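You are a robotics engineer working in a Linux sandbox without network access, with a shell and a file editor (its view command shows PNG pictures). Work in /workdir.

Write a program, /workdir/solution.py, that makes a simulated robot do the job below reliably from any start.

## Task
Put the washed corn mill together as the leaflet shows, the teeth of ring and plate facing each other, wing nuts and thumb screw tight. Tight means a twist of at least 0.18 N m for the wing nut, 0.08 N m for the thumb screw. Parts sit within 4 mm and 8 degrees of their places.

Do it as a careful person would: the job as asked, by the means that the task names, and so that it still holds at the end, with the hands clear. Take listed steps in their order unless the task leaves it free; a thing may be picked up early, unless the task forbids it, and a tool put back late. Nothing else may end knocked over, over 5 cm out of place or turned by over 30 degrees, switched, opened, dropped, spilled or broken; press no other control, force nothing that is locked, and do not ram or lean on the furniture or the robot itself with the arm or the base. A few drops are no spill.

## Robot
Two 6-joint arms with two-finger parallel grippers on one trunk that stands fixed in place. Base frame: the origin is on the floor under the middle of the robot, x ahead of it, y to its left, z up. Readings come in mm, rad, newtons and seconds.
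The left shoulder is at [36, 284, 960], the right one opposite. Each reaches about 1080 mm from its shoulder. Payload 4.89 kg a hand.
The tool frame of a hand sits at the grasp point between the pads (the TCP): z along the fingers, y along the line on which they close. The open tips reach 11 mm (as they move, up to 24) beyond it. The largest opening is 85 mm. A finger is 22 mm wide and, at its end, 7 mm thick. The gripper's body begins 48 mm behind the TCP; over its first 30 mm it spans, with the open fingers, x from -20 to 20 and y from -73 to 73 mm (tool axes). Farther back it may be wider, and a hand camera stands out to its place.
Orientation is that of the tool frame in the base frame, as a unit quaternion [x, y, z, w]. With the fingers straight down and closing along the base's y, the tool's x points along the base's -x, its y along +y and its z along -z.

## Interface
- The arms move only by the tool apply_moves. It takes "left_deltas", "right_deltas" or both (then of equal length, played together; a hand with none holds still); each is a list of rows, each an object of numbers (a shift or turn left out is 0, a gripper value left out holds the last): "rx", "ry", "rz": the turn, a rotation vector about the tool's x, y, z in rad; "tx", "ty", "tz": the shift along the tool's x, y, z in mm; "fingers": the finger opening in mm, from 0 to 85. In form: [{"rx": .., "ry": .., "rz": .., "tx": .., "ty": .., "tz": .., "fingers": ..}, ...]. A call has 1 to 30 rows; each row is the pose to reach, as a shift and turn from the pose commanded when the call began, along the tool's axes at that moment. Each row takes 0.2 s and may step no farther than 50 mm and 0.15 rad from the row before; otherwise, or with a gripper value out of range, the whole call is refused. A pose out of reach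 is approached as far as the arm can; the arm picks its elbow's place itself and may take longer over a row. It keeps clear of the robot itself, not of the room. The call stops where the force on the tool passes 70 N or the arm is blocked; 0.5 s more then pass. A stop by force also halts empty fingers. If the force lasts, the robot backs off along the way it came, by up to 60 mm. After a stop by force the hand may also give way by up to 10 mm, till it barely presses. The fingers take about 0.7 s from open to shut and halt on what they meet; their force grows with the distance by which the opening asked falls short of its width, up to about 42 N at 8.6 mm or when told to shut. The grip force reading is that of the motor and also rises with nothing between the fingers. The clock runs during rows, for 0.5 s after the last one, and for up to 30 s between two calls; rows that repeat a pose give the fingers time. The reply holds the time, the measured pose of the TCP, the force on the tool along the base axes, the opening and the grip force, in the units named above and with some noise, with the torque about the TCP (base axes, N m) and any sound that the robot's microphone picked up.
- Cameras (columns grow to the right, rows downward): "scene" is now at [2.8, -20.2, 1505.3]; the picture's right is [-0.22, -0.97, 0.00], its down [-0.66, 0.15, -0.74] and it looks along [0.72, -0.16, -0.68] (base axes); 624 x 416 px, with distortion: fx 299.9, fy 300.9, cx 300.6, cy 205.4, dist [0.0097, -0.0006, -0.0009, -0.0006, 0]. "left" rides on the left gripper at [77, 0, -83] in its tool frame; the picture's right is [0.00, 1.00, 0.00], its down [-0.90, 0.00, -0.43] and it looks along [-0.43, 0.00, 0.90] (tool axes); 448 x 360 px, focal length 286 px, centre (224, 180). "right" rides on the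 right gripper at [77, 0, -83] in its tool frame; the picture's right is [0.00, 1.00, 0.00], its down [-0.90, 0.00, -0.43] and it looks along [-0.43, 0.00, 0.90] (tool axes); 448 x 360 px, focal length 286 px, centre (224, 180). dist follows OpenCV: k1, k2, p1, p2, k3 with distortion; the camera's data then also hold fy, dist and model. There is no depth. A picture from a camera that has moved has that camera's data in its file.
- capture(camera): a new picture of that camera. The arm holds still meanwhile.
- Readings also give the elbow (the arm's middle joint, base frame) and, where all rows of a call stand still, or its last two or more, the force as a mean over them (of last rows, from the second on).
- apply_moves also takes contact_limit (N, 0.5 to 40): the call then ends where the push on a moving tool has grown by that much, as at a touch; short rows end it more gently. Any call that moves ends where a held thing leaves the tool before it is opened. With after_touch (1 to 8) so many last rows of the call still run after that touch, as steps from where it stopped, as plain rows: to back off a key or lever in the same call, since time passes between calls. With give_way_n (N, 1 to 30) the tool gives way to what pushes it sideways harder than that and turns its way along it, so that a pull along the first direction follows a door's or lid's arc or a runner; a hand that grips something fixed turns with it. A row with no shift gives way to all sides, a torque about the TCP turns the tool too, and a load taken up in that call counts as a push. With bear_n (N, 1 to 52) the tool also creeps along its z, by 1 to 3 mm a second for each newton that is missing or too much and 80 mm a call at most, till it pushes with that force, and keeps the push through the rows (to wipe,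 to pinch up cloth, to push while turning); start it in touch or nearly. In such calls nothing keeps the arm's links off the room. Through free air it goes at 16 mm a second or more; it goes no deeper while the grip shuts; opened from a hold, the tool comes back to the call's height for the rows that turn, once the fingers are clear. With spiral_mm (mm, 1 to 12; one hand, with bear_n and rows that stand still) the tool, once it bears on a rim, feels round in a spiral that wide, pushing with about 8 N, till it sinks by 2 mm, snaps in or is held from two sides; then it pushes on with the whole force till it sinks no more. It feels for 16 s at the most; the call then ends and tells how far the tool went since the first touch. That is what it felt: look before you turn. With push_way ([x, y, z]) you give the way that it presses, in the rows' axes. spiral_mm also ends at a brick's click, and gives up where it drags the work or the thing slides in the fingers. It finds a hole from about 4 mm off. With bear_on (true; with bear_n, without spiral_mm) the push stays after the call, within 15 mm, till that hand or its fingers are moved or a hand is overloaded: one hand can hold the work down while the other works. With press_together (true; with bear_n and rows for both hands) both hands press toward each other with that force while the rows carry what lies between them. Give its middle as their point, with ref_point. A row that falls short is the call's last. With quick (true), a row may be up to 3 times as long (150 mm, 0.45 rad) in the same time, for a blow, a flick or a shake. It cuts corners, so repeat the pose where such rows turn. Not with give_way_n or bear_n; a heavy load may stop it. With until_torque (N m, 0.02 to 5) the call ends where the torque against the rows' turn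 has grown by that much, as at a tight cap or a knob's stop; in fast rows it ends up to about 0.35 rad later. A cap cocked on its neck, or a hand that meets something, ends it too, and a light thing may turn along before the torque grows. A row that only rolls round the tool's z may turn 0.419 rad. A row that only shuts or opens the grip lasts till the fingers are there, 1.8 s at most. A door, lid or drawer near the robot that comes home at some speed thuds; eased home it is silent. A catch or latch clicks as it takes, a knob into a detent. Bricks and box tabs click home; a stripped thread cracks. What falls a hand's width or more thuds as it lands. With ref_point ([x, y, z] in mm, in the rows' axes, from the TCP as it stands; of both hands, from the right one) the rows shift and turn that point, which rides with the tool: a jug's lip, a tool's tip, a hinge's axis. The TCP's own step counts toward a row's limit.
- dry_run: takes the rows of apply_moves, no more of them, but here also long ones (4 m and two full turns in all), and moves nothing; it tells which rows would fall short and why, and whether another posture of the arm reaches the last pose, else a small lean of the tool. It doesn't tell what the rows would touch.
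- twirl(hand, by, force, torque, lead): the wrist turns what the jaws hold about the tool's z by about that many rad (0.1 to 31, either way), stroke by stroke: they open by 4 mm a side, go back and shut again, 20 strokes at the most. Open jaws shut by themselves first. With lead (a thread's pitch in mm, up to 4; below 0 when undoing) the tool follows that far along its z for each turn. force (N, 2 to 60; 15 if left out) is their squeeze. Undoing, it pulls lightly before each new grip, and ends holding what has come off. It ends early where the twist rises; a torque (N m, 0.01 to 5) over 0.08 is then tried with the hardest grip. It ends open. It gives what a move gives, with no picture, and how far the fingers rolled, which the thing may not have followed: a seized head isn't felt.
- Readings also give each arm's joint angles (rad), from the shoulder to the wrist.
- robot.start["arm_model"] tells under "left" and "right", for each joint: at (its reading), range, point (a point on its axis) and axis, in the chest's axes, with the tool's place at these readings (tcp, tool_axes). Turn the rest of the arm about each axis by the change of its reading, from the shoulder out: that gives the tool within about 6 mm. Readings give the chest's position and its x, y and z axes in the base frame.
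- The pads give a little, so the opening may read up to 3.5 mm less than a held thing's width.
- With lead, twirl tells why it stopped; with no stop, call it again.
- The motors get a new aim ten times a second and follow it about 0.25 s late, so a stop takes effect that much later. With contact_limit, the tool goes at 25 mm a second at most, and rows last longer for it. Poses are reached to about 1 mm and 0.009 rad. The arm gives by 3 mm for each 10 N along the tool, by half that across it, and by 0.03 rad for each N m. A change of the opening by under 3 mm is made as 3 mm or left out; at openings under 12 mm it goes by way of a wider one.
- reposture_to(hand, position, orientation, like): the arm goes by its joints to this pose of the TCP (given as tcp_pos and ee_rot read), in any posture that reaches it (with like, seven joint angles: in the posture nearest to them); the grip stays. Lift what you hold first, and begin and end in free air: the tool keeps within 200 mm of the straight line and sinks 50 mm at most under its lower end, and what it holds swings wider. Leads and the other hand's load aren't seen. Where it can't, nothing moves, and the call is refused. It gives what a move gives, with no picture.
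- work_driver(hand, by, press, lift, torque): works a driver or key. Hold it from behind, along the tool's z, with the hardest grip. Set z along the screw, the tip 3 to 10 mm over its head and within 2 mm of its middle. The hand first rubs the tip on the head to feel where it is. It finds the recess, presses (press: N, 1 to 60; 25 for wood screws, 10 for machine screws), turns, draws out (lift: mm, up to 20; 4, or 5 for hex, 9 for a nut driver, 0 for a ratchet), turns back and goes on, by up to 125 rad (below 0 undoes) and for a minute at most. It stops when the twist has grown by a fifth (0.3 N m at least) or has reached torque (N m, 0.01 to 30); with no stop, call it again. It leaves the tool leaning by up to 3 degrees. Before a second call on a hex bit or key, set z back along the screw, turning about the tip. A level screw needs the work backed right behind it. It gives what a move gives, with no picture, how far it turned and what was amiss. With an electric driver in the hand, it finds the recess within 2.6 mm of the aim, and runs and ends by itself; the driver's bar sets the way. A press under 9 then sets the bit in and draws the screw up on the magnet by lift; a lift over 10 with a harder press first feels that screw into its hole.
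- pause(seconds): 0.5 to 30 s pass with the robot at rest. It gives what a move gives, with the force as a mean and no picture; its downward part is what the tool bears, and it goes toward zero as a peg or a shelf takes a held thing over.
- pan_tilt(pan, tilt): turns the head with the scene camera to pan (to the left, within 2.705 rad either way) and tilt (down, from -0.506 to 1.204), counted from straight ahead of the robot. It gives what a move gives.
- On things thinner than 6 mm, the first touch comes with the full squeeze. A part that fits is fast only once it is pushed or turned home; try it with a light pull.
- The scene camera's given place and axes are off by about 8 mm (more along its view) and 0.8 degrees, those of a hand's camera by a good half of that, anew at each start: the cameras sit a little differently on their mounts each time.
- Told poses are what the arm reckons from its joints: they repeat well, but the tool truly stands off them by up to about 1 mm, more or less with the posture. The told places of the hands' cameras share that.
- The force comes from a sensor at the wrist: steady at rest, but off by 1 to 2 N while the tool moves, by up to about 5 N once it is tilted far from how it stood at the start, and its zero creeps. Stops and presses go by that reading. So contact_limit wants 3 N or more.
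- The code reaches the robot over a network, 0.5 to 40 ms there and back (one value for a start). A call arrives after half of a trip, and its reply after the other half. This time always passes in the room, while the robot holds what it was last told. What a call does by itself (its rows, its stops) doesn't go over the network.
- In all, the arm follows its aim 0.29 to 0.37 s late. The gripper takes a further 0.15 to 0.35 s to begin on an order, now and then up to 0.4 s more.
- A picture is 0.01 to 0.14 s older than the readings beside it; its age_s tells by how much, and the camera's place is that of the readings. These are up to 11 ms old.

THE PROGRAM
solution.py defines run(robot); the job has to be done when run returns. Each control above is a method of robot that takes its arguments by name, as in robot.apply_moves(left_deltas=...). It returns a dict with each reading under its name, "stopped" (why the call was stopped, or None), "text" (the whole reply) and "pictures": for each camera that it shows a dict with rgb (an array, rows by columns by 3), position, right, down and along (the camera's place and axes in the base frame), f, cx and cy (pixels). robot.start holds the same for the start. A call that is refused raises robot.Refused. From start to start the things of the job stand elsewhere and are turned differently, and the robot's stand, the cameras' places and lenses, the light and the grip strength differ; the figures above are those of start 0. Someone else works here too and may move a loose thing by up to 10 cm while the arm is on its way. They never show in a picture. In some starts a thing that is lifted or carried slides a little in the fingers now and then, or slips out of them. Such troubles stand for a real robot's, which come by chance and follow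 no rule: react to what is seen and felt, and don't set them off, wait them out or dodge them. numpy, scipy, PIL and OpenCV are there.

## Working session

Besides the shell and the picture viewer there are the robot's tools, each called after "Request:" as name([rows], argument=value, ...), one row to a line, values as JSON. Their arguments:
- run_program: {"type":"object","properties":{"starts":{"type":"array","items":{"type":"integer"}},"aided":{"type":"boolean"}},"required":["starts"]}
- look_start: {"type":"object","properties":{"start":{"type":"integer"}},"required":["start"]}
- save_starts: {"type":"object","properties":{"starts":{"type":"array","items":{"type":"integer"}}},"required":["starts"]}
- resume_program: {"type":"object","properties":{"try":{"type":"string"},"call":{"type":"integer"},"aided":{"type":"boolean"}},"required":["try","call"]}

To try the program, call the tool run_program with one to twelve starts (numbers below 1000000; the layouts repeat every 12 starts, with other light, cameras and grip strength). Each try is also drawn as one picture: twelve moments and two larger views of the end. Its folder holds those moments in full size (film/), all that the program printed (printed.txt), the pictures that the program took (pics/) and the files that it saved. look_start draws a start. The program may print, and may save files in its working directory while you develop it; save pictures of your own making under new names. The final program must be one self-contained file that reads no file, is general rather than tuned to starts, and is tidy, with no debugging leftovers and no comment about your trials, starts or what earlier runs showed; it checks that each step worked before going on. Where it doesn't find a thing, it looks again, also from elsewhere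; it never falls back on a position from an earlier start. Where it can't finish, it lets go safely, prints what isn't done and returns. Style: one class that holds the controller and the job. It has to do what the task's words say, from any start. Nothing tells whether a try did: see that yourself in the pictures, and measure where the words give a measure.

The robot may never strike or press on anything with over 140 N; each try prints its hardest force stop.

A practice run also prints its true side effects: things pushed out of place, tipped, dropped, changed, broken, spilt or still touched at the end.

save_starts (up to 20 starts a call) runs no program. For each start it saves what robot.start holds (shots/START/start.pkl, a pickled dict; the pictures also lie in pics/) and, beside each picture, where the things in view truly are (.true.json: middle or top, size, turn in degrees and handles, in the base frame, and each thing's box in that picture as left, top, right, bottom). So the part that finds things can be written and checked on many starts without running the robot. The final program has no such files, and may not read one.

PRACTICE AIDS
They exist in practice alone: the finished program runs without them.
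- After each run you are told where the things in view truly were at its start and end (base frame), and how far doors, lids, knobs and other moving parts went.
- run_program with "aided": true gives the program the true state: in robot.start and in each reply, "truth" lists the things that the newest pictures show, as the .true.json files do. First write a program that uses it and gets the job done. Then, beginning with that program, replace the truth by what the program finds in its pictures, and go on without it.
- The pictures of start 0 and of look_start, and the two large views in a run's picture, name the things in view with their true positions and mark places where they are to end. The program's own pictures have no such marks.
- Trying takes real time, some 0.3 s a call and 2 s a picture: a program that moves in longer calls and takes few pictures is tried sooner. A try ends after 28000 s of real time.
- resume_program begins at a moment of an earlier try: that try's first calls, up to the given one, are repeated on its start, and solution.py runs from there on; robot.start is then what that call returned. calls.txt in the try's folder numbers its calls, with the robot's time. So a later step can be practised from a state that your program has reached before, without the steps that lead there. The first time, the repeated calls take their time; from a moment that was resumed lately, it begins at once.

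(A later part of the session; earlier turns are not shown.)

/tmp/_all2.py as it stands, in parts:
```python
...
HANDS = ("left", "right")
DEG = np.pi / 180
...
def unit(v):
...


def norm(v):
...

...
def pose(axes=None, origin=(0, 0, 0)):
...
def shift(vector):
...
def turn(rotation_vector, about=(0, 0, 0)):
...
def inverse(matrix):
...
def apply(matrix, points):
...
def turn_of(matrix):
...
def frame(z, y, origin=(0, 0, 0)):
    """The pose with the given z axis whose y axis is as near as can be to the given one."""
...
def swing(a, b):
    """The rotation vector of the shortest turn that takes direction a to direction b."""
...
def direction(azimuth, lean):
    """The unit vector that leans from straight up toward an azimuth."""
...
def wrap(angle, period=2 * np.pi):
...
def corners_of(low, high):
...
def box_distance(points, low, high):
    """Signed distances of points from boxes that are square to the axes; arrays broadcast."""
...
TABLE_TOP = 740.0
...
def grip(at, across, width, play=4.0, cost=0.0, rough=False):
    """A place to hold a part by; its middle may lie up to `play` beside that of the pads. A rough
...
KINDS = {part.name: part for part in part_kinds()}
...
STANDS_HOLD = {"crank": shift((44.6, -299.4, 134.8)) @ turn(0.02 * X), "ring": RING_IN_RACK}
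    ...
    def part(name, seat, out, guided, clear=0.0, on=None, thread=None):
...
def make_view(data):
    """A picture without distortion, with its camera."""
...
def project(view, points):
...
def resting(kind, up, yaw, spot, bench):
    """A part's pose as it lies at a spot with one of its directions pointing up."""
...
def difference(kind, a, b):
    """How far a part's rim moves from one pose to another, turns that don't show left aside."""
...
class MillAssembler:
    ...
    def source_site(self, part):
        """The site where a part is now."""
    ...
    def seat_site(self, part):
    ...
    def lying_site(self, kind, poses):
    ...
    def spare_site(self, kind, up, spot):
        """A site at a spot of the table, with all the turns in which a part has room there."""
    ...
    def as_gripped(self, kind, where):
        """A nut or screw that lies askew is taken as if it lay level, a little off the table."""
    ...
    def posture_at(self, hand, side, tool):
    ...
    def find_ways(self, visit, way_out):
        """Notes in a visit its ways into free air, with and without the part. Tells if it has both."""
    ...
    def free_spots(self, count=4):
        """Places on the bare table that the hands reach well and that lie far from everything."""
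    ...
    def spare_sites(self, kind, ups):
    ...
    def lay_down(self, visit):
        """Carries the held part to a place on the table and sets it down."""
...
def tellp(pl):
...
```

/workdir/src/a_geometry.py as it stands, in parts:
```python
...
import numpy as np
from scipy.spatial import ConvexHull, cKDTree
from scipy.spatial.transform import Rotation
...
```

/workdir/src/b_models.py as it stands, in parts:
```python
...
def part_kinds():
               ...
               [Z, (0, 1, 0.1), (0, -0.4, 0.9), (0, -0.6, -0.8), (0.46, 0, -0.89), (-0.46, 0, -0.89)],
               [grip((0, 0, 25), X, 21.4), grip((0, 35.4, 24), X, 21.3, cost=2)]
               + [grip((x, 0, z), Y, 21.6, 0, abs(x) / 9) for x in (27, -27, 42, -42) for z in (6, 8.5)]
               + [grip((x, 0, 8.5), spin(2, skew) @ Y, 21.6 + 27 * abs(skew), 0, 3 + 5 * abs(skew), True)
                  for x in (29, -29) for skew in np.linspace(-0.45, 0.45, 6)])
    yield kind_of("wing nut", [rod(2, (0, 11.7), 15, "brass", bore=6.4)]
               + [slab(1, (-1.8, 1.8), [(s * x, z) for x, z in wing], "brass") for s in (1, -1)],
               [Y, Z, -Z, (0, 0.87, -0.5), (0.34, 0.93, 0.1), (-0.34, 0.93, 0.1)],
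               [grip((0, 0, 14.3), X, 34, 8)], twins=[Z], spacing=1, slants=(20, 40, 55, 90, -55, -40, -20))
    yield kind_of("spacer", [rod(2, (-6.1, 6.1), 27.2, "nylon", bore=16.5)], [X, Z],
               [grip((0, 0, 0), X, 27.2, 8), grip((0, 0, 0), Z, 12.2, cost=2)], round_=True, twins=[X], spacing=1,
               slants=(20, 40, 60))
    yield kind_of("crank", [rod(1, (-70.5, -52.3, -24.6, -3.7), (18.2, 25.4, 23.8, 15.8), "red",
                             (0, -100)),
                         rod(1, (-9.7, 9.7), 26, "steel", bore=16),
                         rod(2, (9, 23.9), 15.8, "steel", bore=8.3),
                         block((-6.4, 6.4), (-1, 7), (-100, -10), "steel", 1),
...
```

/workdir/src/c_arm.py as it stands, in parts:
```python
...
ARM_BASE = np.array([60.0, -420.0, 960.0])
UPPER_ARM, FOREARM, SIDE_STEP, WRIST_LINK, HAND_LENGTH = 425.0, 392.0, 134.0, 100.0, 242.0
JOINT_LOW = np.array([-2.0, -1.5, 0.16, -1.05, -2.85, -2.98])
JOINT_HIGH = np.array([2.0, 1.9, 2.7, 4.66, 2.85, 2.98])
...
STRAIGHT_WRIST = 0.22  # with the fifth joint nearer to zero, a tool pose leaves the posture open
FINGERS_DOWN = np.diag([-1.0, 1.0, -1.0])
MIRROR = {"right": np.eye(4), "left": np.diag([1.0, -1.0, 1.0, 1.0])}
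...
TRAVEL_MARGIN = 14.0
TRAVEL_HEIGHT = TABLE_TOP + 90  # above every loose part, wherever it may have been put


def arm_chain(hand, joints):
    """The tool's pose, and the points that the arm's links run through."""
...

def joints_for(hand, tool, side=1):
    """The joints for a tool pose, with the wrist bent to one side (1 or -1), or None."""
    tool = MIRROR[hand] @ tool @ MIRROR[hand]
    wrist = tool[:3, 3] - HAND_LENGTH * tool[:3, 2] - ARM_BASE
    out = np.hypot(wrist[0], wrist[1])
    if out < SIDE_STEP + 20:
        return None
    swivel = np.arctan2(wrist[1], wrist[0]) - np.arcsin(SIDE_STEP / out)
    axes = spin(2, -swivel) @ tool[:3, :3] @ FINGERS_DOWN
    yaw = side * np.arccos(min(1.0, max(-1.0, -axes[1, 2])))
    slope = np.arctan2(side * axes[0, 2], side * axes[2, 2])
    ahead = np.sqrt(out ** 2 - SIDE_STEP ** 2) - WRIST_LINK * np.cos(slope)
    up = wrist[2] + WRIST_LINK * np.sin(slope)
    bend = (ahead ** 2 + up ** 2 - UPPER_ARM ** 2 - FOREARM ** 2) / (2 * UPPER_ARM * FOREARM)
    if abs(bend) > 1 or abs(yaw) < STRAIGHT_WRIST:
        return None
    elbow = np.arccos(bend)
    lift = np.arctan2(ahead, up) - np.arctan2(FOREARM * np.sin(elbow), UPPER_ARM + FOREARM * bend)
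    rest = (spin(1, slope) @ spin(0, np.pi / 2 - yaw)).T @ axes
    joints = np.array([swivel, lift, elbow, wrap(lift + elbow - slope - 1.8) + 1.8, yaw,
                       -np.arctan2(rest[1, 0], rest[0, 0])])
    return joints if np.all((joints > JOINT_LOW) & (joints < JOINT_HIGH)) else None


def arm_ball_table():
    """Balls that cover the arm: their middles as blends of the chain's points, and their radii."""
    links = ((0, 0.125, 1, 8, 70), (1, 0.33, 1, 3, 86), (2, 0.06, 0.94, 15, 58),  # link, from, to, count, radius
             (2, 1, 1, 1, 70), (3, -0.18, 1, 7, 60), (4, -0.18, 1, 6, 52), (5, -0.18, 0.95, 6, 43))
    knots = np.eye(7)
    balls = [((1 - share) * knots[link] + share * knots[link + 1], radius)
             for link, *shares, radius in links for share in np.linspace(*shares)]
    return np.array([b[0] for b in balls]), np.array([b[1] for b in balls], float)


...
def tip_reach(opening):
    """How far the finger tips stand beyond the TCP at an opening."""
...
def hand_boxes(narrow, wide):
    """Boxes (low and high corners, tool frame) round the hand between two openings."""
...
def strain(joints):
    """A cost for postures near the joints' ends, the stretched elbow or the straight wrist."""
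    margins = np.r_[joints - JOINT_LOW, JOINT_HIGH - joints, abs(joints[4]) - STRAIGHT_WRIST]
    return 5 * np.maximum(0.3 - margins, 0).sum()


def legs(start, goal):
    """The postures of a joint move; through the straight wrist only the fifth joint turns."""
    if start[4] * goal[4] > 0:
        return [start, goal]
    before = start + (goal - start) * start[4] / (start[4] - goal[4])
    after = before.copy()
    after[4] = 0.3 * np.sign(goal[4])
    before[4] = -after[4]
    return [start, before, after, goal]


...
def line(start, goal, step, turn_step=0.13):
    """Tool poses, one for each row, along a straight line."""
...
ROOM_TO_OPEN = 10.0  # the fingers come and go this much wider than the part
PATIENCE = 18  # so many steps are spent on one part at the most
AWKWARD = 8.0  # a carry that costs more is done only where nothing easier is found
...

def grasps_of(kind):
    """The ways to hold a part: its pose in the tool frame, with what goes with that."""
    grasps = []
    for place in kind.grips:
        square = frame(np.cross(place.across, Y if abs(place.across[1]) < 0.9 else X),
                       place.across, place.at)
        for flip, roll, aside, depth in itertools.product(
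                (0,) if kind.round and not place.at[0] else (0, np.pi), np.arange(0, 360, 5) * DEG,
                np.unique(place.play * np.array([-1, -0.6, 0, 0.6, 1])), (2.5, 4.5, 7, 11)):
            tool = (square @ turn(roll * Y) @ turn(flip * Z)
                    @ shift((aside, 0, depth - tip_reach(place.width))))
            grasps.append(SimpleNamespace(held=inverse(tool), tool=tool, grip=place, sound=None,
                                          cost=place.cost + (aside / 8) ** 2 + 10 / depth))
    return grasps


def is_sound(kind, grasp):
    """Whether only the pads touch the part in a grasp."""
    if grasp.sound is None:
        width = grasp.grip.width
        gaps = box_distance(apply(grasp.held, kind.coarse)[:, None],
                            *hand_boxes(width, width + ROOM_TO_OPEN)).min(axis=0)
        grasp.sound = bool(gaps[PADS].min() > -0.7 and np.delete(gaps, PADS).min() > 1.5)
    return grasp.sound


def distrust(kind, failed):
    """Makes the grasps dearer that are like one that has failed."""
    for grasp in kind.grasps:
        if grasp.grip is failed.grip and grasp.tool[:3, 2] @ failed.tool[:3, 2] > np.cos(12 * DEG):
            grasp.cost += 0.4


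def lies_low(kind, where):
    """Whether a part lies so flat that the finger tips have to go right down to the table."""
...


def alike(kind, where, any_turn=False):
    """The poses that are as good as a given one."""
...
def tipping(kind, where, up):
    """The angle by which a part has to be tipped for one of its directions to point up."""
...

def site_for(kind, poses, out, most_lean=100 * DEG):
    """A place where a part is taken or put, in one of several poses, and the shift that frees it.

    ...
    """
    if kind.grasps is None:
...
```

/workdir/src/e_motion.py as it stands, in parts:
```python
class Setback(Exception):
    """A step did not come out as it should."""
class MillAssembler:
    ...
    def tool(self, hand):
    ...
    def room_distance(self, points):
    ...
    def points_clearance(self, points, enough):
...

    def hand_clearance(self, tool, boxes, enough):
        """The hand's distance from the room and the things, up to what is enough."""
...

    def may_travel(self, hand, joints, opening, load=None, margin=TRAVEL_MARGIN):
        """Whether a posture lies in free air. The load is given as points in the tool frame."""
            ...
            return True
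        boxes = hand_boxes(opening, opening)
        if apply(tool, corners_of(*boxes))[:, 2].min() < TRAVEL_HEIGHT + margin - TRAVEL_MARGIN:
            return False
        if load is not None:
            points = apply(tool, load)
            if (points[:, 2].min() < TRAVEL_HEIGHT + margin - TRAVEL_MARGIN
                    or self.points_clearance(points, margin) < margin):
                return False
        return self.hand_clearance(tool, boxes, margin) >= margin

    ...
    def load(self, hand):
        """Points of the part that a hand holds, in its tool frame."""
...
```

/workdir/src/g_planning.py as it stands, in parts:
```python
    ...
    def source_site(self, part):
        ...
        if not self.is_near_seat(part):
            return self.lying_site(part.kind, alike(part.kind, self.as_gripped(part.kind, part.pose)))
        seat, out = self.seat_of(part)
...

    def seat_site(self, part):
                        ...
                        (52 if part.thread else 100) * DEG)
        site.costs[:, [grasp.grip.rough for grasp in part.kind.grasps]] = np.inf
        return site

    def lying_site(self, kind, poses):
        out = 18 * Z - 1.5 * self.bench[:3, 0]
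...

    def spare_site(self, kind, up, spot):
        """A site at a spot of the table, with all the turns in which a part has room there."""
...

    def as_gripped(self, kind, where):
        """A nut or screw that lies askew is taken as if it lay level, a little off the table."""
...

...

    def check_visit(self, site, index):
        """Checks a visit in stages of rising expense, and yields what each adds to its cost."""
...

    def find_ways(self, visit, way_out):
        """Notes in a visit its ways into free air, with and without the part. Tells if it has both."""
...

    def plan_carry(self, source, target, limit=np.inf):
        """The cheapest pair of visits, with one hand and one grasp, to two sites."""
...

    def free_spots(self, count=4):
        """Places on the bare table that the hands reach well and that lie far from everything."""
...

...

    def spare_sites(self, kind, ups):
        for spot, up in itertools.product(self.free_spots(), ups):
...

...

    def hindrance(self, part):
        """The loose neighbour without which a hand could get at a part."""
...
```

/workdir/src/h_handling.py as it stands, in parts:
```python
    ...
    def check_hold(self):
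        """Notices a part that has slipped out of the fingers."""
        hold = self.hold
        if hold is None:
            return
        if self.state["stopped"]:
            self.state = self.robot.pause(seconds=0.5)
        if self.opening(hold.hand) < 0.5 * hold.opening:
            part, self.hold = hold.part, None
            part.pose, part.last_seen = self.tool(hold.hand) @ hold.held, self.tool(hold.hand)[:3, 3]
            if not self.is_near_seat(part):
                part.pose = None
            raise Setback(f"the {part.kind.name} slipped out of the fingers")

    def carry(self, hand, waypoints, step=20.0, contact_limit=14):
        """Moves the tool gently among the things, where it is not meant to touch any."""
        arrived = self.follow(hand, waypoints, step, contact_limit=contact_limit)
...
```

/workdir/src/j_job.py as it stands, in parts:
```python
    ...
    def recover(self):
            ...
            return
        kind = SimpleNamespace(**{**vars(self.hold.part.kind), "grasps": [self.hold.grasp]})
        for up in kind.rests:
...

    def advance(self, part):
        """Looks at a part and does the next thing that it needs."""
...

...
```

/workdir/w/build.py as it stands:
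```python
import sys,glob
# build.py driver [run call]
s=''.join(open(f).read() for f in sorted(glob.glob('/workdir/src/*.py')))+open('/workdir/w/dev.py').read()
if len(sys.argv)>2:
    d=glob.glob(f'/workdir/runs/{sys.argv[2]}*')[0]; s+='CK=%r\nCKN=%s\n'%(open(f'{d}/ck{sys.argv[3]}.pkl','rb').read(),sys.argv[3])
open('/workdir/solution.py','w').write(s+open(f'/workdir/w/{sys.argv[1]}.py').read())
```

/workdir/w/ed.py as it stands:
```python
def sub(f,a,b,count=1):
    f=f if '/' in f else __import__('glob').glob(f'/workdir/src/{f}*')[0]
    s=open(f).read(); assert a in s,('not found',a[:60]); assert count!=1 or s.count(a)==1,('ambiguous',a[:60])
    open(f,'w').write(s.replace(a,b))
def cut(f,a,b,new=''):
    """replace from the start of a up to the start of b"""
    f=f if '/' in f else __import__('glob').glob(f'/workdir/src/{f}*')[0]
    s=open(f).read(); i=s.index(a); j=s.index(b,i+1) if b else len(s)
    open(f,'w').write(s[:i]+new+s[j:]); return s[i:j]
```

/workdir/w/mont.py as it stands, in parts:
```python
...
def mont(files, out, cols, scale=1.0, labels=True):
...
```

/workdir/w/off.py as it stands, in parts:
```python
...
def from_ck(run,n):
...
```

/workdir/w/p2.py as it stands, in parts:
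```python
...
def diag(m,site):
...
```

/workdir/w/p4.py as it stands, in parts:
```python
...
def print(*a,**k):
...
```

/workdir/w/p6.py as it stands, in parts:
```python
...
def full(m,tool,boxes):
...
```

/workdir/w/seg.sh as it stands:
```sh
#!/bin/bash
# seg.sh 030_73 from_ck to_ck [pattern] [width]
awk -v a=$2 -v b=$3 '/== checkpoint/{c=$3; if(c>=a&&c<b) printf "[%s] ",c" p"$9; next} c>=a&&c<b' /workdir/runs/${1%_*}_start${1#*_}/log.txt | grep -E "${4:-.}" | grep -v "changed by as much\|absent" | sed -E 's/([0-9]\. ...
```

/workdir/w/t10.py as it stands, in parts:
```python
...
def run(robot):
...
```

```bash
cd /workdir && cat >> w/off.py <<'E'
_RUNS={}
def views_of(run,a,b):
    d='/workdir/runs/%s_start%s'%tuple(run.split('_'))
    if d not in _RUNS:
        log=pickle.load(open(d+'/log.pkl','rb')); F=[f for f in sorted(glob.glob(d+'/pics/*.png'),key=lambda f:int(os.path.basename(f).split('_')[0])) if '/000_' not in f]
        _RUNS[d]=log,F[len(F)-len(log):],pickle.load(open(d+'/cal.pkl','rb'))
    log,F,cal=_RUNS[d]; V=[]
    for e,f in zip(log,F):
        if a<e['n']<=b and e['cam']!='scene':
            bgr=cv2.imread(f); v=make_view(dict(e['data'],rgb=bgr[...,::-1])); v.bgr=bgr; v.tag=e['tag']; v.e=e; v.n=e['n']
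            v.hand=e['cam']; v.opening=e['state'][v.hand+'_gripper_width']; v.tool=v.pose@inverse(cal['told'][v.hand]); v.mount=cal['mount'][v.hand]; v.pose=v.tool@v.mount; V.append(v)
    return V
def drops_of(pat):
    import re; out=[]
    for d in sorted(glob.glob(f'/workdir/runs/{pat}*')):
        for n,name,at,ck in re.findall(r'LANDED drop(\d+) ([a-z ]+) \(array\(\[([^]]*)\].*\n== checkpoint (\d+)',open(d+'/log.txt').read()):
            out.append(SimpleNamespace(run=os.path.basename(d).replace('start',''),n=int(n),name=name,at=np.array(eval('['+at+']')),ck=int(ck)))
    return out
def crop_at(v,p,r,size=210):
    s=v.matrix[0,0]/norm(v.pose[:3,3]-p); c=project(v,p); h=max(r*s*1.5,30); k=size/(2*h)
    M=np.array([[k,0,size/2-k*c[0]],[0,k,size/2-k*c[1]]]); return cv2.warpAffine((255*(v.bgr/255.)**0.8).astype(np.uint8),M,(size,size),flags=cv2.INTER_CUBIC),M
E
cat > /tmp/a.py <<'E'
exec(open('/workdir/w/off.py').read())
ims=[]
for d in drops_of('030'):
    if (d.run[-2:],d.n) in [('73',102),('73',166),('73',217),('73',902),('79',180),('81',242),('81',694),('81',520),('72',384),('72',991)]:
        for v in views_of(d.run,d.n,d.ck)[:3]: ims.append(crop_at(v,apply(from_ck(d.run,d.ck).bench,d.at),KINDS[d.name].shape.radius+10)[0])
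mont(ims,'/workdir/w/a.png',6)
E
python /tmp/a.py
```

```text
(no output)
```

View /workdir/w/a.png

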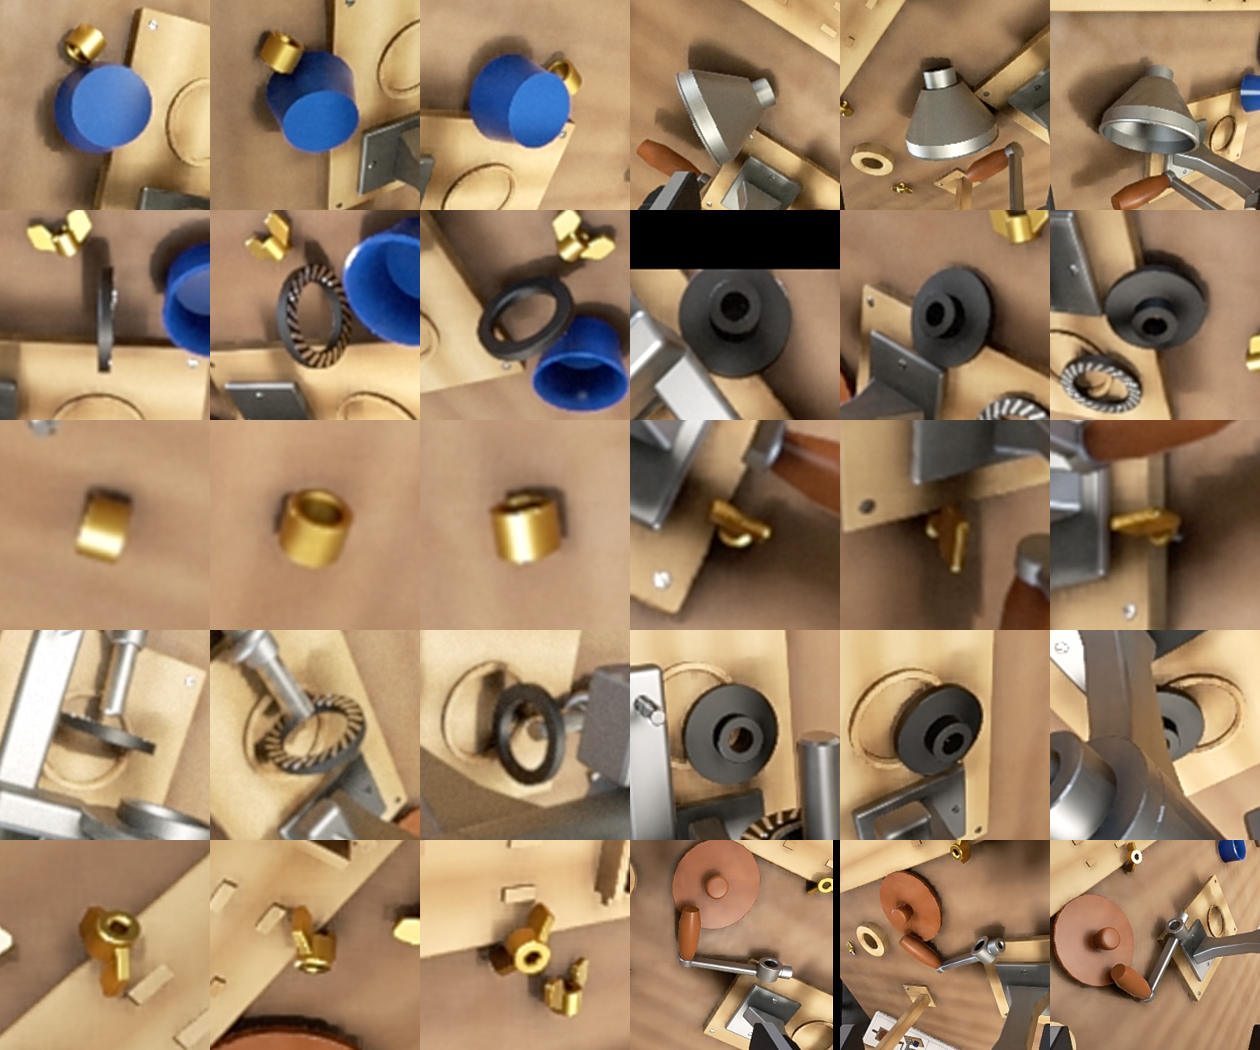

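```bash
cd /workdir
cat > w/short.sh <<'E'
#!/bin/bash
sed -E 's/ ox[-0-9]+ d[0-9.]+//g; s/ az-?[0-9]+ s-?1 c[0-9.]+//g; s/ \| lean/,/g; s/\. +/ /g; s/\[ +/[/g; s/-0([] ])/0\1/g; s/ +/ /g' | cut -c1-${1:-150}
E
chmod +x w/short.sh; cat /tmp/p4a.txt /tmp/p4b.txt | w/short.sh
```

```text
0 2 plate VIA l 8.4 w58,48,70 up[0 -1 0.] >> l 2.4 w24,14,21 14s
0 5 wing VIA r 4.1 w34,10,10 up[0 1 0.] >> r 6.7 w34,65,24 9s
0 6 wing VIA r 6.7 w34,2,0 up[0 1 0.] >> r 5.2 w34,59,30 10s
0 7 space VIA r 9.6 w28,28,20 up[0 1 0.] >> r 3.3 w27,4,4 18s
0 8 crank aside lid r 1.0 w23,9,9 >> r 2.1 w26,11,11 11s
0 9 thumb VIA r 5.1 w23,0,3 up[0 1 -0.2] >> r 7.2 w23,63,40 3s
0 12 cup l 8.7 w60,68,70 29s
2 5 wing VIA r 2.7 w34,1,0 up[0 -1 0.] >> r 7.4 w34,65,24 10s
2 6 wing VIA r 10.0 w20,20,19 up[0 1 0.] >> l 5.2 w34,59,29 10s
2 8 crank aside lid r 1.0 w23,9,9 >> r 1.6 w26,8,10 4s
2 9 thumb VIA r 6.2 w23,6,8 up[0 1 -0.2] >> r 7.6 w23,53,49 3s
2 12 cup r 8.8 w60,69,69 20s
3 0 auger VIA l 3.0 w14,16,25 up[0 1 0.] >> r 1.9 w14,0,15 7s
3 6 wing VIA r 9.4 w35,3,4 up[0 -1 0.] >> r 5.2 w34,55,34 7s
3 8 crank aside lid r 1.1 w23,15,15 >> r 1.7 w26,13,15 6s
3 12 cup l 8.8 w60,75,74 17s
4 6 wing VIA l 8.7 w35,3,0 up[0 -1 0.] >> l 5.2 w34,59,30 9s
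4 8 crank aside hopper l 0.9 w4,0,0 >> aside lid l 0.9 w23,1,0 >> l 1.4 w26,4,5 3s
5 2 plate VIA r 3.2 w24,25,24 up[0 0 1.] >> l 4.4 w24,45,44 4s
5 6 wing VIA l 7.8 w34,0,0 up[0 1 0.] >> l 5.2 w34,59,29 5s
7 5 wing VIA r 4.7 w34,25,24 up[0 -1 0.] >> l 7.6 w34,55,35 7s
7 6 wing VIA l 5.3 w34,30,30 up[0 1 0.] >> l 5.2 w34,55,35 4s
7 8 crank aside lid r 2.4 w23,40,40 >> r 2.1 w26,11,11 11s
7 12 cup r 8.6 w60,75,75 29s
8 2 plate VIA l 5.4 w58,59,30 up[0 1 0.] >> l 2.4 w24,14,21 9s
8 4 yoke VIA l 15.2 w33,29,29 up[0 0 1.] >> l 1.2 w21,15,15 12s
8 5 wing VIA r 8.9 w30,0,0 up[0 -1 0.] >> r 6.8 w34,65,24 10s
8 8 crank aside lid l 1.7 w23,29,29 >> r 2.1 w26,11,10 10s
8 9 thumb l 8.8 w23,54,49 3s
8 12 cup r 8.6 w60,75,74 29s
9 5 wing VIA r 7.1 w34,23,9 up[0 -1 0.] >> VIA l 3.1 w34,0,0 up[0 1 0.] >> l 7.4 w34,65,25 11s
9 6 wing VIA l 9.8 w30,16,10 up[0 1 0.] >> r 5.2 w34,55,35 10s
9 9 thumb r 8.6 w23,50,50 3s
9 12 cup r 8.7 w60,76,75 22s
10 2 plate VIA r 2.2 w24,5,4 up[0 0 1.] >> l 4.4 w24,44,45 2s
10 5 wing VIA l 2.7 w34,0,0 up[0 1 0.] >> r 7.1 w34,65,24 7s
10 8 crank aside lid r 1.0 w23,10,9 >> r 2.3 w26,23,25 20s
10 9 thumb VIA r 5.1 w23,0,3 up[0 1 -0.2] >> r 7.5 w23,53,49 3s
10 12 cup r 8.5 w60,74,74 22s
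11 2 plate VIA r 3.8 w24,31,29 up[0 0 1.] >> l 4.4 w24,44,45 4s
11 4 yoke VIA l 1.0 w21,10,10 up[0 0 1.] >> r 1.1 w21,10,9 2s
11 5 wing VIA r 7.9 w20,1,0 up[0 1 0.] >> l 7.8 w34,59,29 9s
11 6 wing VIA r 7.9 w20,2,0 up[0 1 0.] >> l 5.2 w34,59,29 7s
11 8 crank aside lid r 1.5 w23,25,25 >> r 1.8 w26,13,15 8s
11 9 thumb VIA r 5.1 w23,0,3 up[0 1 -0.2] >> r 7.4 w23,58,44 3s
11 12 cup r 8.9 w60,71,69 24s
```

```bash
cd /workdir && grep -h " plan" runs/029_start6[24]/log.txt | grep w60; ps aux | grep p4.py | head -3 | cut -c1-130; tail -2 /tmp/p4a.txt | w/short.sh; cat w/p7.py | cut -c1-200
```

```text
 plan 0.9 r 9.1 w60 ox0 d4.5 | lean75 az-178 s-1 c4.5 | lean75 az179 s-1 c5.3
 plan 0.9 l 8.2 w60 ox0 d7.0 | lean73 az92 s1 c6.0 | lean74 az-135 s-1 c2.2
agent    10431  0.0  0.0   4320  2656 ?        S    12:30   0:00 grep p4.py
5 2 plate VIA r 3.2 w24,25,24 up[0 0 1.] >> l 4.4 w24,45,44 4s
5 6 wing VIA l 7.8 w34,0,0 up[0 1 0.] >> l 5.2 w34,59,29 5s
__name__='x'; exec(open('/workdir/w/p1.py').read())
k,i=map(int,sys.argv[1].split(':')); m=world(k)
for p in m.parts[:i]: p.pose=m.seat_of(p)[0]; p.fitted=True
p=m.parts[i]; m.map_obstacles(p); site=m.source_site(p); print(tellp(m.plan_carry(site,site))); n=0
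for idx,(stage,c) in site.checks.items():
    if stage>=3 and n<12:
        n+=1; hand=HANDS[idx[0]]; g=p.kind.grasps[idx[1]]; tool=site.tools[idx[1::2]]; j=joints_for(hand,tool,(1,-1)[idx[2]]); B=ARM_BLEND@arm_chain(hand,j)[1]; z=tool[:3,2]
        a=m.cloud.query(B)[0]-ARM_RADII; r=m.room_distance(B)-ARM_RADII
        print(hand,g.grip.at,'lean%d az%d'%(np.arccos(-z[2])/DEG,np.arctan2(-z[1],-z[0])/DEG),'c%.1f'%site.clearances[idx[1::2]],'arm',a.argmin(),a.min().round(),r.argmin(),r.min().round(),j, m.hand_c
for gi,g in enumerate(p.kind.grasps):
    if g.grip.rough and g.grip.at[0]>0:
        tool=site.tools[gi,0]; z=tool[:3,2]; j=joints_for('left',tool,1)
        if j is not None and abs(j[5])>2 and np.arccos(-z[2])<35*DEG: print(int(np.arccos(-z[2])/DEG),j,is_sound(p.kind,g),round(m.hand_clearance(tool,hand_boxes(24.7,34.7),6),1),box_distance(apply(g.
```

```bash
cd /workdir && pkill -f p4.py; rm -rf /tmp/src_bak5; cp -r src /tmp/src_bak5; cat > /tmp/e1.py <<'E'
exec(open('/workdir/w/ed.py').read())
sub('a_',"from scipy.spatial import ConvexHull","from scipy.sparse.csgraph import dijkstra\nfrom scipy.spatial import ConvexHull")
cut('c_',"def joints_for(","def arm_ball_table",'''def postures_for(hand, tools, side):
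    """The joints for an array of tool poses, with the wrist bent to one side (1 or -1), and
    whether the arm can take them."""
    mirror = np.diag(MIRROR[hand]).astype(tools.dtype)
    x, y, z, tcp = (tools[..., :3, :] * mirror * mirror[:3, None]).T
    wrist = [tcp[n] - HAND_LENGTH * z[n] - float(ARM_BASE[n]) for n in range(3)]
    out = np.maximum(np.hypot(wrist[0], wrist[1]), SIDE_STEP)
    swivel = np.arctan2(wrist[1], wrist[0]) - np.arcsin(SIDE_STEP / out)
    cos, sin = np.cos(swivel), np.sin(swivel)
    yaw = side * np.arccos(np.clip(cos * z[1] - sin * z[0], -1, 1))
    slope = np.arctan2(-side * (cos * z[0] + sin * z[1]), -side * z[2])
    level, steep = np.cos(slope), np.sin(slope)
    ahead, up = np.sqrt(out ** 2 - SIDE_STEP ** 2) - WRIST_LINK * level, wrist[2] + WRIST_LINK * steep
    bend = np.clip((ahead ** 2 + up ** 2 - UPPER_ARM ** 2 - FOREARM ** 2) / (2 * UPPER_ARM * FOREARM), -1, 1)
    elbow = np.arccos(bend)
    lift = np.arctan2(ahead, up) - np.arctan2(FOREARM * np.sin(elbow), UPPER_ARM + FOREARM * bend)
    along_x, along_y = (level * (cos * axis[0] + sin * axis[1]) - steep * axis[2] for axis in (x, y))
    joints = np.array([swivel, lift, elbow, wrap(lift + elbow - slope - 1.8) + 1.8, yaw,
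                       np.arctan2(along_y, -along_x)]).T
    return joints, (np.all((joints > JOINT_LOW) & (joints < JOINT_HIGH), axis=-1)
                    & (out > SIDE_STEP + 20) & (np.abs(yaw) > STRAIGHT_WRIST))


def joints_for(hand, tool, side=1):
    joints, possible = postures_for(hand, tool, side)
    return joints if possible else None


''')
cut('c_',"    margins = np.r_[joints - JOINT_LOW","def legs(",'''    to_ends = np.minimum(joints - JOINT_LOW, JOINT_HIGH - joints)
    to_straight = np.abs(joints[..., 4]) - STRAIGHT_WRIST
    return 5 * (np.maximum(0.3 - to_ends, 0).sum(axis=-1) + np.maximum(0.3 - to_straight, 0))


''')
sub('c_',"TRAVEL_HEIGHT = TABLE_TOP + 90  # above every loose part, wherever it may have been put\n","TRAVEL_HEIGHT = TABLE_TOP + 90  # above every loose part, wherever it may have been put\nCARRY_HEIGHT = TABLE_TOP + 40  # a load is kept low, where a fall does little harm\n")
cut('e_',"        boxes = hand_boxes(opening, opening)\n        if apply(tool","        return self.hand_clearance(tool, boxes, margin)",'''        boxes = hand_boxes(opening, opening)
        lowest = (TRAVEL_HEIGHT if load is None else CARRY_HEIGHT) + margin - TRAVEL_MARGIN
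        if apply(tool, corners_of(*boxes))[:, 2].min() < lowest:
            return False
        if load is not None:
            points = apply(tool, load)
            if points[:, 2].min() < lowest or self.points_clearance(points, margin) < margin:
                return False
''')
cut('e_',"    def hand_clearance(","    def may_travel",'''    def nearest_to_hand(self, tool, boxes, enough):
        """The hand's distance from the room and the things, up to what is enough, and the point
        of a thing that is so near, if any."""
        low, high = boxes
        least, culprit = min(enough, self.room_distance(apply(tool, corners_of(low, high))).min()), None
        middles, radii = apply(tool, (low + high) / 2), norm(high - low) / 2 + enough
        near = self.cloud.query(middles, distance_upper_bound=radii.max())[0] < radii
        for box in np.nonzero(near)[0]:
            if least < 0:
                break
            points = self.cloud.data[self.cloud.query_ball_point(middles[box], radii[box])]
            gaps = box_distance((points - tool[:3, 3]) @ tool[:3, :3], low[box], high[box])
            if gaps.min() < least:
                least, culprit = gaps.min(), points[gaps.argmin()]
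        return least, culprit

    def hand_clearance(self, tool, boxes, enough):
        return self.nearest_to_hand(tool, boxes, enough)[0]

''')
cut('c_',"def grasps_of(kind):","def is_sound",'''def grasps_of(kind):
    """The ways to hold a part: its pose in the tool frame, with what goes with that."""
    grasps = []
    for place in kind.grips:
        square = frame(np.cross(place.across, Y if abs(place.across[1]) < 0.9 else X),
                       place.across, place.at)
        asides = np.unique(place.play * np.array([-1, 0, 1] if place.rough else [-1, -0.6, 0, 0.6, 1]))
        flips = (0,) if kind.round and not place.at[0] and place.across is X else (0, np.pi)
        for flip, roll in itertools.product(flips, np.arange(0, 360, 10 if place.rough else 5) * DEG):
            turned = square @ turn(roll * Y) @ turn(flip * Z)
            for aside, depth in itertools.product(asides, (2.5, 4.5, 7, 11)):
                tool = turned @ shift((aside, 0, depth - tip_reach(place.width)))
                grasps.append(SimpleNamespace(held=inverse(tool), tool=tool, grip=place, sound=None,
                                              cost=place.cost + (aside / 8) ** 2 + 10 / depth))
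    return grasps


def with_grasps(kind, grasps):
    """Notes grasps in a kind, also as arrays."""
    kind.grasps = grasps
    kind.tools = np.float32([grasp.tool for grasp in grasps])
    kind.widths = np.array([grasp.grip.width for grasp in grasps])
    kind.costs = np.float32([grasp.cost for grasp in grasps])
    return kind


''')
cut('c_',"def distrust(","def lies_low",'''def distrust(kind, failed, by):
    """Makes the grasps dearer that are like one that has failed."""
    kind.costs[(kind.widths == failed.grip.width)
               & (kind.tools[:, :3, 2] @ failed.tool[:3, 2] > np.cos(15 * DEG))] += by


''')
cut('c_',"def site_for(",None,'''def site_for(kind, poses, out, most_lean=100 * DEG, floor=TABLE_TOP):
    """A place where a part is taken or put, in one of several poses, and the shift that frees it.

    Its entries pair a grasp with a pose. For each hand, entry and wrist side `costs` holds what the
    posture costs, and for each entry `gaps` holds the room that the hand has there at the most.
    """
    if kind.grasps is None:
        with_grasps(kind, grasps_of(kind))
    heights = np.float32(poses)[:, 2] @ kind.tools
    gaps = heights[..., 3] - floor
    for width in np.unique(kind.widths):
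        corners = corners_of(*hand_boxes(width, width + ROOM_TO_OPEN))
        corners = np.float32(corners[ConvexHull(corners).vertices])
        gaps[kind.widths == width] += (heights[kind.widths == width, :, :3] @ corners.T).min(axis=2)
    grasp_of, pose_of = np.nonzero((gaps > LEAST_GAP) & (-heights[..., 2] > np.cos(most_lean)))
    tools = np.float32(poses)[pose_of, :3] @ kind.tools[grasp_of]
    leaning = 1.5 * np.arccos(np.clip(-tools[:, 2, 2], -1, 1)) ** 2
    costs = np.full((2, len(tools), 2), np.inf, np.float32)
    for hand, side in itertools.product(range(2), range(2)):
        joints, possible = postures_for(HANDS[hand], tools, SIDES[side])
        costs[hand, possible, side] = leaning[possible] + strain(joints[possible]) + 0.7 * side
    return SimpleNamespace(kind=kind, poses=poses, out=out, grasp_of=grasp_of, pose_of=pose_of, tools=tools,
                           costs=costs, gaps=gaps[grasp_of, pose_of], measured=set(), visits={},
                           starts=np.searchsorted(grasp_of, np.arange(len(kind.grasps) + 1)))


def crowding(gaps):
    """The cost of having little room round the hand."""
    return np.where(gaps < LEAST_GAP, np.inf, 6 / (np.clip(gaps, 0, AMPLE_GAP) + 1) - 6 / (AMPLE_GAP + 1))


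def least_costs(site):
    """For each hand and grasp: what a visit to a site costs at least."""
    costs = np.full((2, len(site.starts) - 1), np.inf, np.float32)
    used = np.diff(site.starts) > 0
    costs[:, used] = np.minimum.reduceat(np.minimum(*site.costs.T).T + crowding(site.gaps),
                                         site.starts[:-1][used], axis=1)
    return costs


def best_entry(site, hand, grasp):
    """The least cost of a visit with a hand and a grasp, and the index (hand, entry, side)."""
    entries = slice(*site.starts[grasp:grasp + 2])
    costs = site.costs[hand, entries] + crowding(site.gaps[entries])[:, None]
    entry, side = divmod(int(costs.argmin()), 2)
    return costs[entry, side], (hand, entries.start + entry, side)


def similar_entries(site, entry, points, within):
    """The entries at which points of the tool frame are near to where they are at a given one."""
    entries = np.arange(len(site.tools))
    for number, point in enumerate(np.float32([(*point, 1) for point in points])):
        places = (site.tools[entries] if number else site.tools).reshape(-1, 4) @ point
        offsets = places.reshape(-1, 3) - site.tools[entry] @ point
        entries = entries[np.einsum("ij,ij->i", offsets, offsets) < within ** 2]
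    return entries
''')
sub('c_',"PATIENCE = 18 ","LEAST_GAP, AMPLE_GAP = 0.5, 6.0\nCARRY_COST = 4.0  # what one more carry costs by itself\nPATIENCE = 36 ")
sub('c_',"FINGERS_DOWN =","SIDES = (1, -1)\nFINGERS_DOWN =")
sub('g_',"site.costs[:, [grasp.grip.rough for grasp in part.kind.grasps]] = np.inf","site.gaps[np.array([grasp.grip.rough for grasp in part.kind.grasps])[site.grasp_of]] = 0")
cut('g_',"    def spare_site(","    def as_gripped")
cut('g_',"    def check_visit(","    def find_ways",'''    def measure_gap(self, site, entry):
        """Finds the room round the hand at an entry. What is nearest also bounds similar entries."""
        grasp = site.kind.grasps[site.grasp_of[entry]]
        boxes = hand_boxes(grasp.grip.width, grasp.grip.width + ROOM_TO_OPEN)
        gap, culprit = self.nearest_to_hand(site.poses[site.pose_of[entry]] @ grasp.tool, boxes, AMPLE_GAP)
        if culprit is not None and gap < site.gaps[entry] - 0.3:
            others = similar_entries(site, entry, [-HAND_LENGTH * Z], 170)
            others = others[(site.gaps[others] >= LEAST_GAP)
                            & (site.kind.widths[site.grasp_of[others]] == grasp.grip.width)]
            local = np.einsum("ij,ijk->ik", culprit - site.tools[others, :, 3], site.tools[others, :, :3])
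            site.gaps[others] = np.minimum(site.gaps[others], box_distance(local[:, None], *boxes).min(axis=1))
        site.gaps[entry] = gap
        site.measured.add(entry)

    def check_visit(self, site, index):
        """Notes a visit in its site if the arm can come and go, or else rules out all like it."""
        hand, entry, side = HANDS[index[0]], index[1], SIDES[index[2]]
        grasp, where = site.kind.grasps[site.grasp_of[entry]], site.poses[site.pose_of[entry]]
        tool, boxes = where @ grasp.tool, hand_boxes(grasp.grip.width, grasp.grip.width)
        visit = SimpleNamespace(hand=hand, side=side, grasp=grasp, tool=tool, pose=where, out=site.out,
                                least=min(float(site.gaps[entry]), 3.0) - 0.3,
                                points=apply(grasp.held, site.kind.coarse))
        visit.clearance = site.gaps[entry]  #DBG
        freeing = [tool] + line(tool, shift(site.out) @ tool, 10)
        if any(self.posture_at(hand, side, there) is None for there in freeing):
            site.costs[index[0], similar_entries(site, entry, [-HAND_LENGTH * Z], 12), index[2]] = np.inf
        elif (any(self.hand_clearance(there, boxes, visit.least) < visit.least for there in freeing)
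              or not self.find_ways(visit, self.any_way_out)):
            site.costs[index[0], similar_entries(site, entry, [-120 * Z, 60 * Y], 12), index[2]] = np.inf
        else:
            site.visits[index] = visit

''')
cut('g_',"    def plan_carry(","    def free_spots",'''    def grasp_costs(self, kind, hands):
        return kind.costs + np.float32([[0 if hand in hands else np.inf] for hand in HANDS])

    def plan_carry(self, source, target, hands=None, limit=np.inf):
        """The cheapest pair of visits, with one hand and one grasp, to two sites."""
        kind, checks = source.kind, 0
        for step in itertools.count():
            if step % 100 == 0:
                total = self.grasp_costs(kind, hands or self.hands) + least_costs(source) + least_costs(target)
            hand, grasp = divmod(int(total.argmin()), len(kind.grasps))
            if not total[hand, grasp] < limit or checks > 3000:
                return None
            if not is_sound(kind, kind.grasps[grasp]):
                total[:, grasp] = kind.costs[grasp] = np.inf
                continue
            (put_cost, put), (take_cost, take) = (best_entry(site, hand, grasp) for site in (target, source))
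            bound, total[hand, grasp] = total[hand, grasp], kind.costs[grasp] + put_cost + take_cost
            if total[hand, grasp] > bound + 0.1:
                continue
            waiting = [(site, index) for site, index in ((target, put), (source, take)) if index not in site.visits]
            if not waiting:
                return SimpleNamespace(take=source.visits[take], put=target.visits[put], cost=total[hand, grasp])
            site, index = min(waiting, key=lambda item: item[1][1] in item[0].measured)
            if index[1] in site.measured:
                self.check_visit(site, index)
                checks += 1
            else:
                self.measure_gap(site, index[1])

''')
sub('g_',"def free_spots(self, count=4)","def free_spots(self, count=3)")
cut('g_',"    def spare_sites(","    def hindrance",'''    def spare_site(self, kind, up, yaw, spot, lift=0.0):
        """The site where a part lies at a spot of the table, or None if it has no room there."""
        where = resting(kind, up, yaw + turn_of(self.bench)[2], spot, self.bench)
        if self.cloud.query(apply(where, kind.coarse), distance_upper_bound=9)[0].min() < 8:
            return None
        return self.lying_site(kind, shift(lift * Z) @ where)

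    def stopovers(self, kind, odd_ups):
        """The ways to lay a part on a free spot of the table: for each a cost, whether the part
        will tip over, a function that makes the site, and the site's least costs."""
        lies = [(up, 0.0, 4.0 * (number >= kind.handy)) for number, up in enumerate(kind.rests)]
        lies += [(up, lift, 10 + lift + 10 * min(tipping(kind, turn(swing(up, Z)), rest) for rest in kind.rests))
                 for up in odd_ups for lift in (2.0, 10.0)]
        for (rank, spot), (up, lift, cost) in itertools.product(enumerate(self.free_spots()), lies):
            for yaw in np.arange(1 if kind.round and abs(up[2]) > 0.99 else 12) * 30 * DEG:
                make = partial(self.spare_site, kind, up, yaw, spot, lift)
                site = make()
                if site is not None:
                    yield SimpleNamespace(cost=cost + 0.5 * rank, tips=lift > 0, make=make, least=least_costs(site))

    def plan_chain(self, source, target, stops):
        """The first carry of the cheapest chain from a source by way of stopovers to a target, and
        whether it ends there. Short of the target, a chain may end at a stopover.

        Nodes 0 and 1 are source and target. The carries' costs are lower bounds until planned."""
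        own, count = self.grasp_costs(source.kind, self.hands), len(stops) + 2
        least = np.array([own, own] + [stop.least for stop in stops])
        arriving = CARRY_COST + np.array([np.inf, 0] + [stop.cost for stop in stops])
        ending = np.array([np.inf, 0] + [0 if target is None else 60 + stop.stale for stop in stops])
        costs, sites, plans = np.zeros((count, count)), {0: source, 1: target}, {}
        costs[[False, True] + [stop.tips or target is None for stop in stops]] = np.inf
        changed = range(count)
        for _ in range(150):
            for node in set(changed) & set(sites):
                least[node] = np.inf if sites[node] is None else least_costs(sites[node])
            for node in changed:
                mine = least[node] + self.grasp_costs(source.kind, self.hands)
                usable = np.isfinite(mine)
                bounds = (least[:, usable] + mine[usable]).min(axis=1, initial=np.inf)
                costs[node], costs[:, node] = np.maximum(costs[node], bounds), np.maximum(costs[:, node], bounds)
            totals, before = dijkstra(costs + arriving, indices=0, return_predecessors=True)
            chain = [int((totals + ending).argmin())]
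            if np.isinf((totals + ending).min()):
                break
            while chain[0] != 0:
                chain.insert(0, int(before[chain[0]]))
            waiting = [pair for pair in itertools.pairwise(chain) if pair not in plans]
            if not waiting:
                print("  chain", _, " >> ".join(tellp(plans[pair]) for pair in itertools.pairwise(chain)), chain)  #DBG
                return plans[0, chain[1]], chain[1] == 1
            changed = min(waiting, key=min)
            sites = {node: sites[node] if node in sites else stops[node - 2].make() for node in (0, 1, *changed)}
            limit = costs[changed] + 4
            plan = self.plan_carry(*(sites[node] for node in changed), limit=limit)
            if plan is None:
                costs[changed] = limit + 2
            else:
                plans[changed], costs[changed] = plan, plan.cost
        print("  no chain", _)  #DBG
        firsts = [(plan.cost + arriving[to], plan, to == 1) for (start, to), plan in plans.items() if start == 0]
        return min(firsts, key=by_score, default=(0, None, False))[1:]

    def plan_move(self, part, aside):
        """The best next carry for a part, and whether it ends at the seat."""
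        source, target = self.source_site(part), None if aside else self.seat_site(part)
        if self.plan_carry(source, source) is None:
            return None, False
        direct = target and self.plan_carry(source, target, limit=AWKWARD + 3 * (part.kind.name == "cup"))
        if direct:
            print("  plan", tellp(direct))  #DBG
            return direct, True
        stops = list(self.stopovers(part.kind, [part.pose[2, :3]]))
        for stop in stops:
            stop.stale = 15 * (tipping(part.kind, part.pose, stop.make.args[1]) < 0.5)
        return self.plan_chain(source, target, stops)

''')
cut('g_',"    def lying_site(","    def as_gripped",'''    def lying_site(self, kind, where):
        """The site where a part lies. Where it lies low, the finger tips should be down as well."""
        floor = apply(where, kind.shape.corners)[:, 2].min()
        out = (18 if floor < TABLE_TOP + 30 else 26) * Z - 1.5 * self.bench[:3, 0]
        if kind.name == "crank" and difference(kind, where, self.bench @ STANDS_HOLD["crank"]) < 30:
            out = -38 * self.bench[:3, 1]
        site = site_for(kind, alike(kind, self.as_gripped(kind, where)), out, floor=self.bench[2, 3])
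        if lies_low(kind, where):
            site.costs[:, self.bench[2, 3] + site.gaps > floor + 4] += 1.5
        return site

''')
sub('g_',"self.lying_site(part.kind, alike(part.kind, self.as_gripped(part.kind, part.pose)))","self.lying_site(part.kind, part.pose)")
cut('j_',"        kind = SimpleNamespace(**{**vars(self.hold","    def advance",'''        hold = self.hold
        grasp = SimpleNamespace(held=hold.held, tool=inverse(hold.held), grip=hold.grasp.grip, sound=True, cost=0)
        kind = with_grasps(SimpleNamespace(**vars(hold.part.kind)), [grasp])
        leans = [0 * Z] + [0.6 * direction(azimuth * DEG, np.pi / 2) for azimuth in range(0, 360, 90)]
        stops = self.stopovers(kind, [grasp.tool[:3, :3] @ unit(lean - Z) for lean in leans])
        for stop in sorted(stops, key=lambda stop: stop.cost + stop.least[HANDS.index(hold.hand), 0]):
            site = stop.make()
            plan = self.plan_carry(site, site, [hold.hand])
            if plan is not None:
                self.lay_down(plan.put)
                return
        raise Setback(f"there is nowhere to lay the {kind.name} down")

''')
sub('b_',"[grip((0, 0, 14.3), X, 34, 8)], twins=[Z], spacing=1,","[grip((0, 0, 14.3), X, 34, 8)], twins=[Z], spacing=1, handy=2,")
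E
python /tmp/e1.py && python w/build.py t4 && python w/chk.py; cat > /tmp/a.py <<'E'
exec(open('/workdir/w/off.py').read())
r=np.random.default_rng(0); bad=0
for i in range(2000):
    q=r.uniform(JOINT_LOW,JOINT_HIGH); h=HANDS[i%2]; T=arm_chain(h,q)[0]; j=joints_for(h,T,int(np.sign(q[4])))
    if j is not None and np.abs(arm_chain(h,j)[0]-T).max()>1e-6: bad+=1
t=time.time(); [joints_for(h,T,1) for _ in range(1000)]; print(bad,time.time()-t)
E
export OMP_NUM_THREADS=1; python /tmp/a.py; timeout 500 python w/p4.py 0,5 v | grep -v "  plan" | w/short.sh
```

```text
undefined {'CKN'} unused ['true_world']
0 0.02806830406188965
0 0 auger l 1.8 w14,0,15 1s
0 1 ring l 3.7 w58,0,15 0s
 chain 17 l 2.6 w58,8,48 >> l 2.7 w24,31,21 [0, 47, 1]
0 2 plate VIA l 2.6 w58,8,48 up[0 1 -0.3] >> l 2.7 w24,31,21 8s
0 3 colla l 3.2 w21,1,15 1s
0 4 yoke l 1.2 w21,14,15 0s
 chain 11 r 4.1 w34,10,10 >> r 6.8 w34,65,25 [0, 195, 1]
0 5 wing VIA r 4.1 w34,10,10 up[0 1 0.] >> r 6.7 w34,65,24 5s
 chain 5 r 9.8 w34,2,4 >> l 5.2 w34,55,35 [0, 12, 1]
0 6 wing VIA r 9.8 w34,2,4 up[0 -1 0.] >> l 5.2 w34,55,35 4s
 chain 5 r 9.7 w28,28,19 >> r 3.3 w27,4,4 [0, 10, 1]
0 7 space VIA r 9.7 w28,28,19 up[0 1 -0.] >> r 3.3 w27,4,4 12s
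 chain 1 r 1.0 w23,9,9 [0, 2]
0 8 crank aside lid r 1.0 w23,9,9 >> r 1.5 w26,8,10 2s
 chain 8 r 5.1 w23,0,3 >> r 7.2 w23,63,40 [0, 3, 1]
0 9 thumb VIA r 5.1 w23,0,3 up[0 1 -0.2] >> r 7.2 w23,63,40 4s
0 10 hoppe r 0.9 w4,0,0 0s
0 11 lid r 1.0 w23,9,9 0s
0 12 cup l 8.7 w60,68,70 3s
5 0 auger l 1.9 w14,0,15 0s
5 1 ring l 3.7 w58,0,15 0s
 chain 6 r 2.4 w24,10,9 >> l 4.4 w24,44,44 [0, 54, 1]
5 2 plate VIA r 2.4 w24,10,9 up[0 0 1.] >> l 4.4 w24,44,44 6s
5 3 colla l 3.1 w21,0,15 1s
5 4 yoke l 1.2 w21,14,14 0s
5 5 wing l 6.6 w34,64,24 1s
 chain 20 l 10.4 w30,0,0 >> r 5.2 w34,55,34 [0, 11, 1]
5 6 wing VIA l 10.4 w30,0,0 up[0 1 0.] >> r 5.2 w34,55,34 5s
 chain 12 r 1.4 w26,18,18 [0, 32]
5 7 space aside crank r 1.4 w26,18,18 >> r 5.8 w27,18,9 7s
5 8 crank r 2.0 w26,18,19 0s
 chain 1 r 9.7 w23,59,49 [0, 1]
5 9 thumb r 9.7 w23,59,49 2s
5 10 hoppe r 0.9 w4,0,0 0s
5 11 lid r 1.0 w23,9,9 0s
5 12 cup r 8.6 w60,74,74 3s
```

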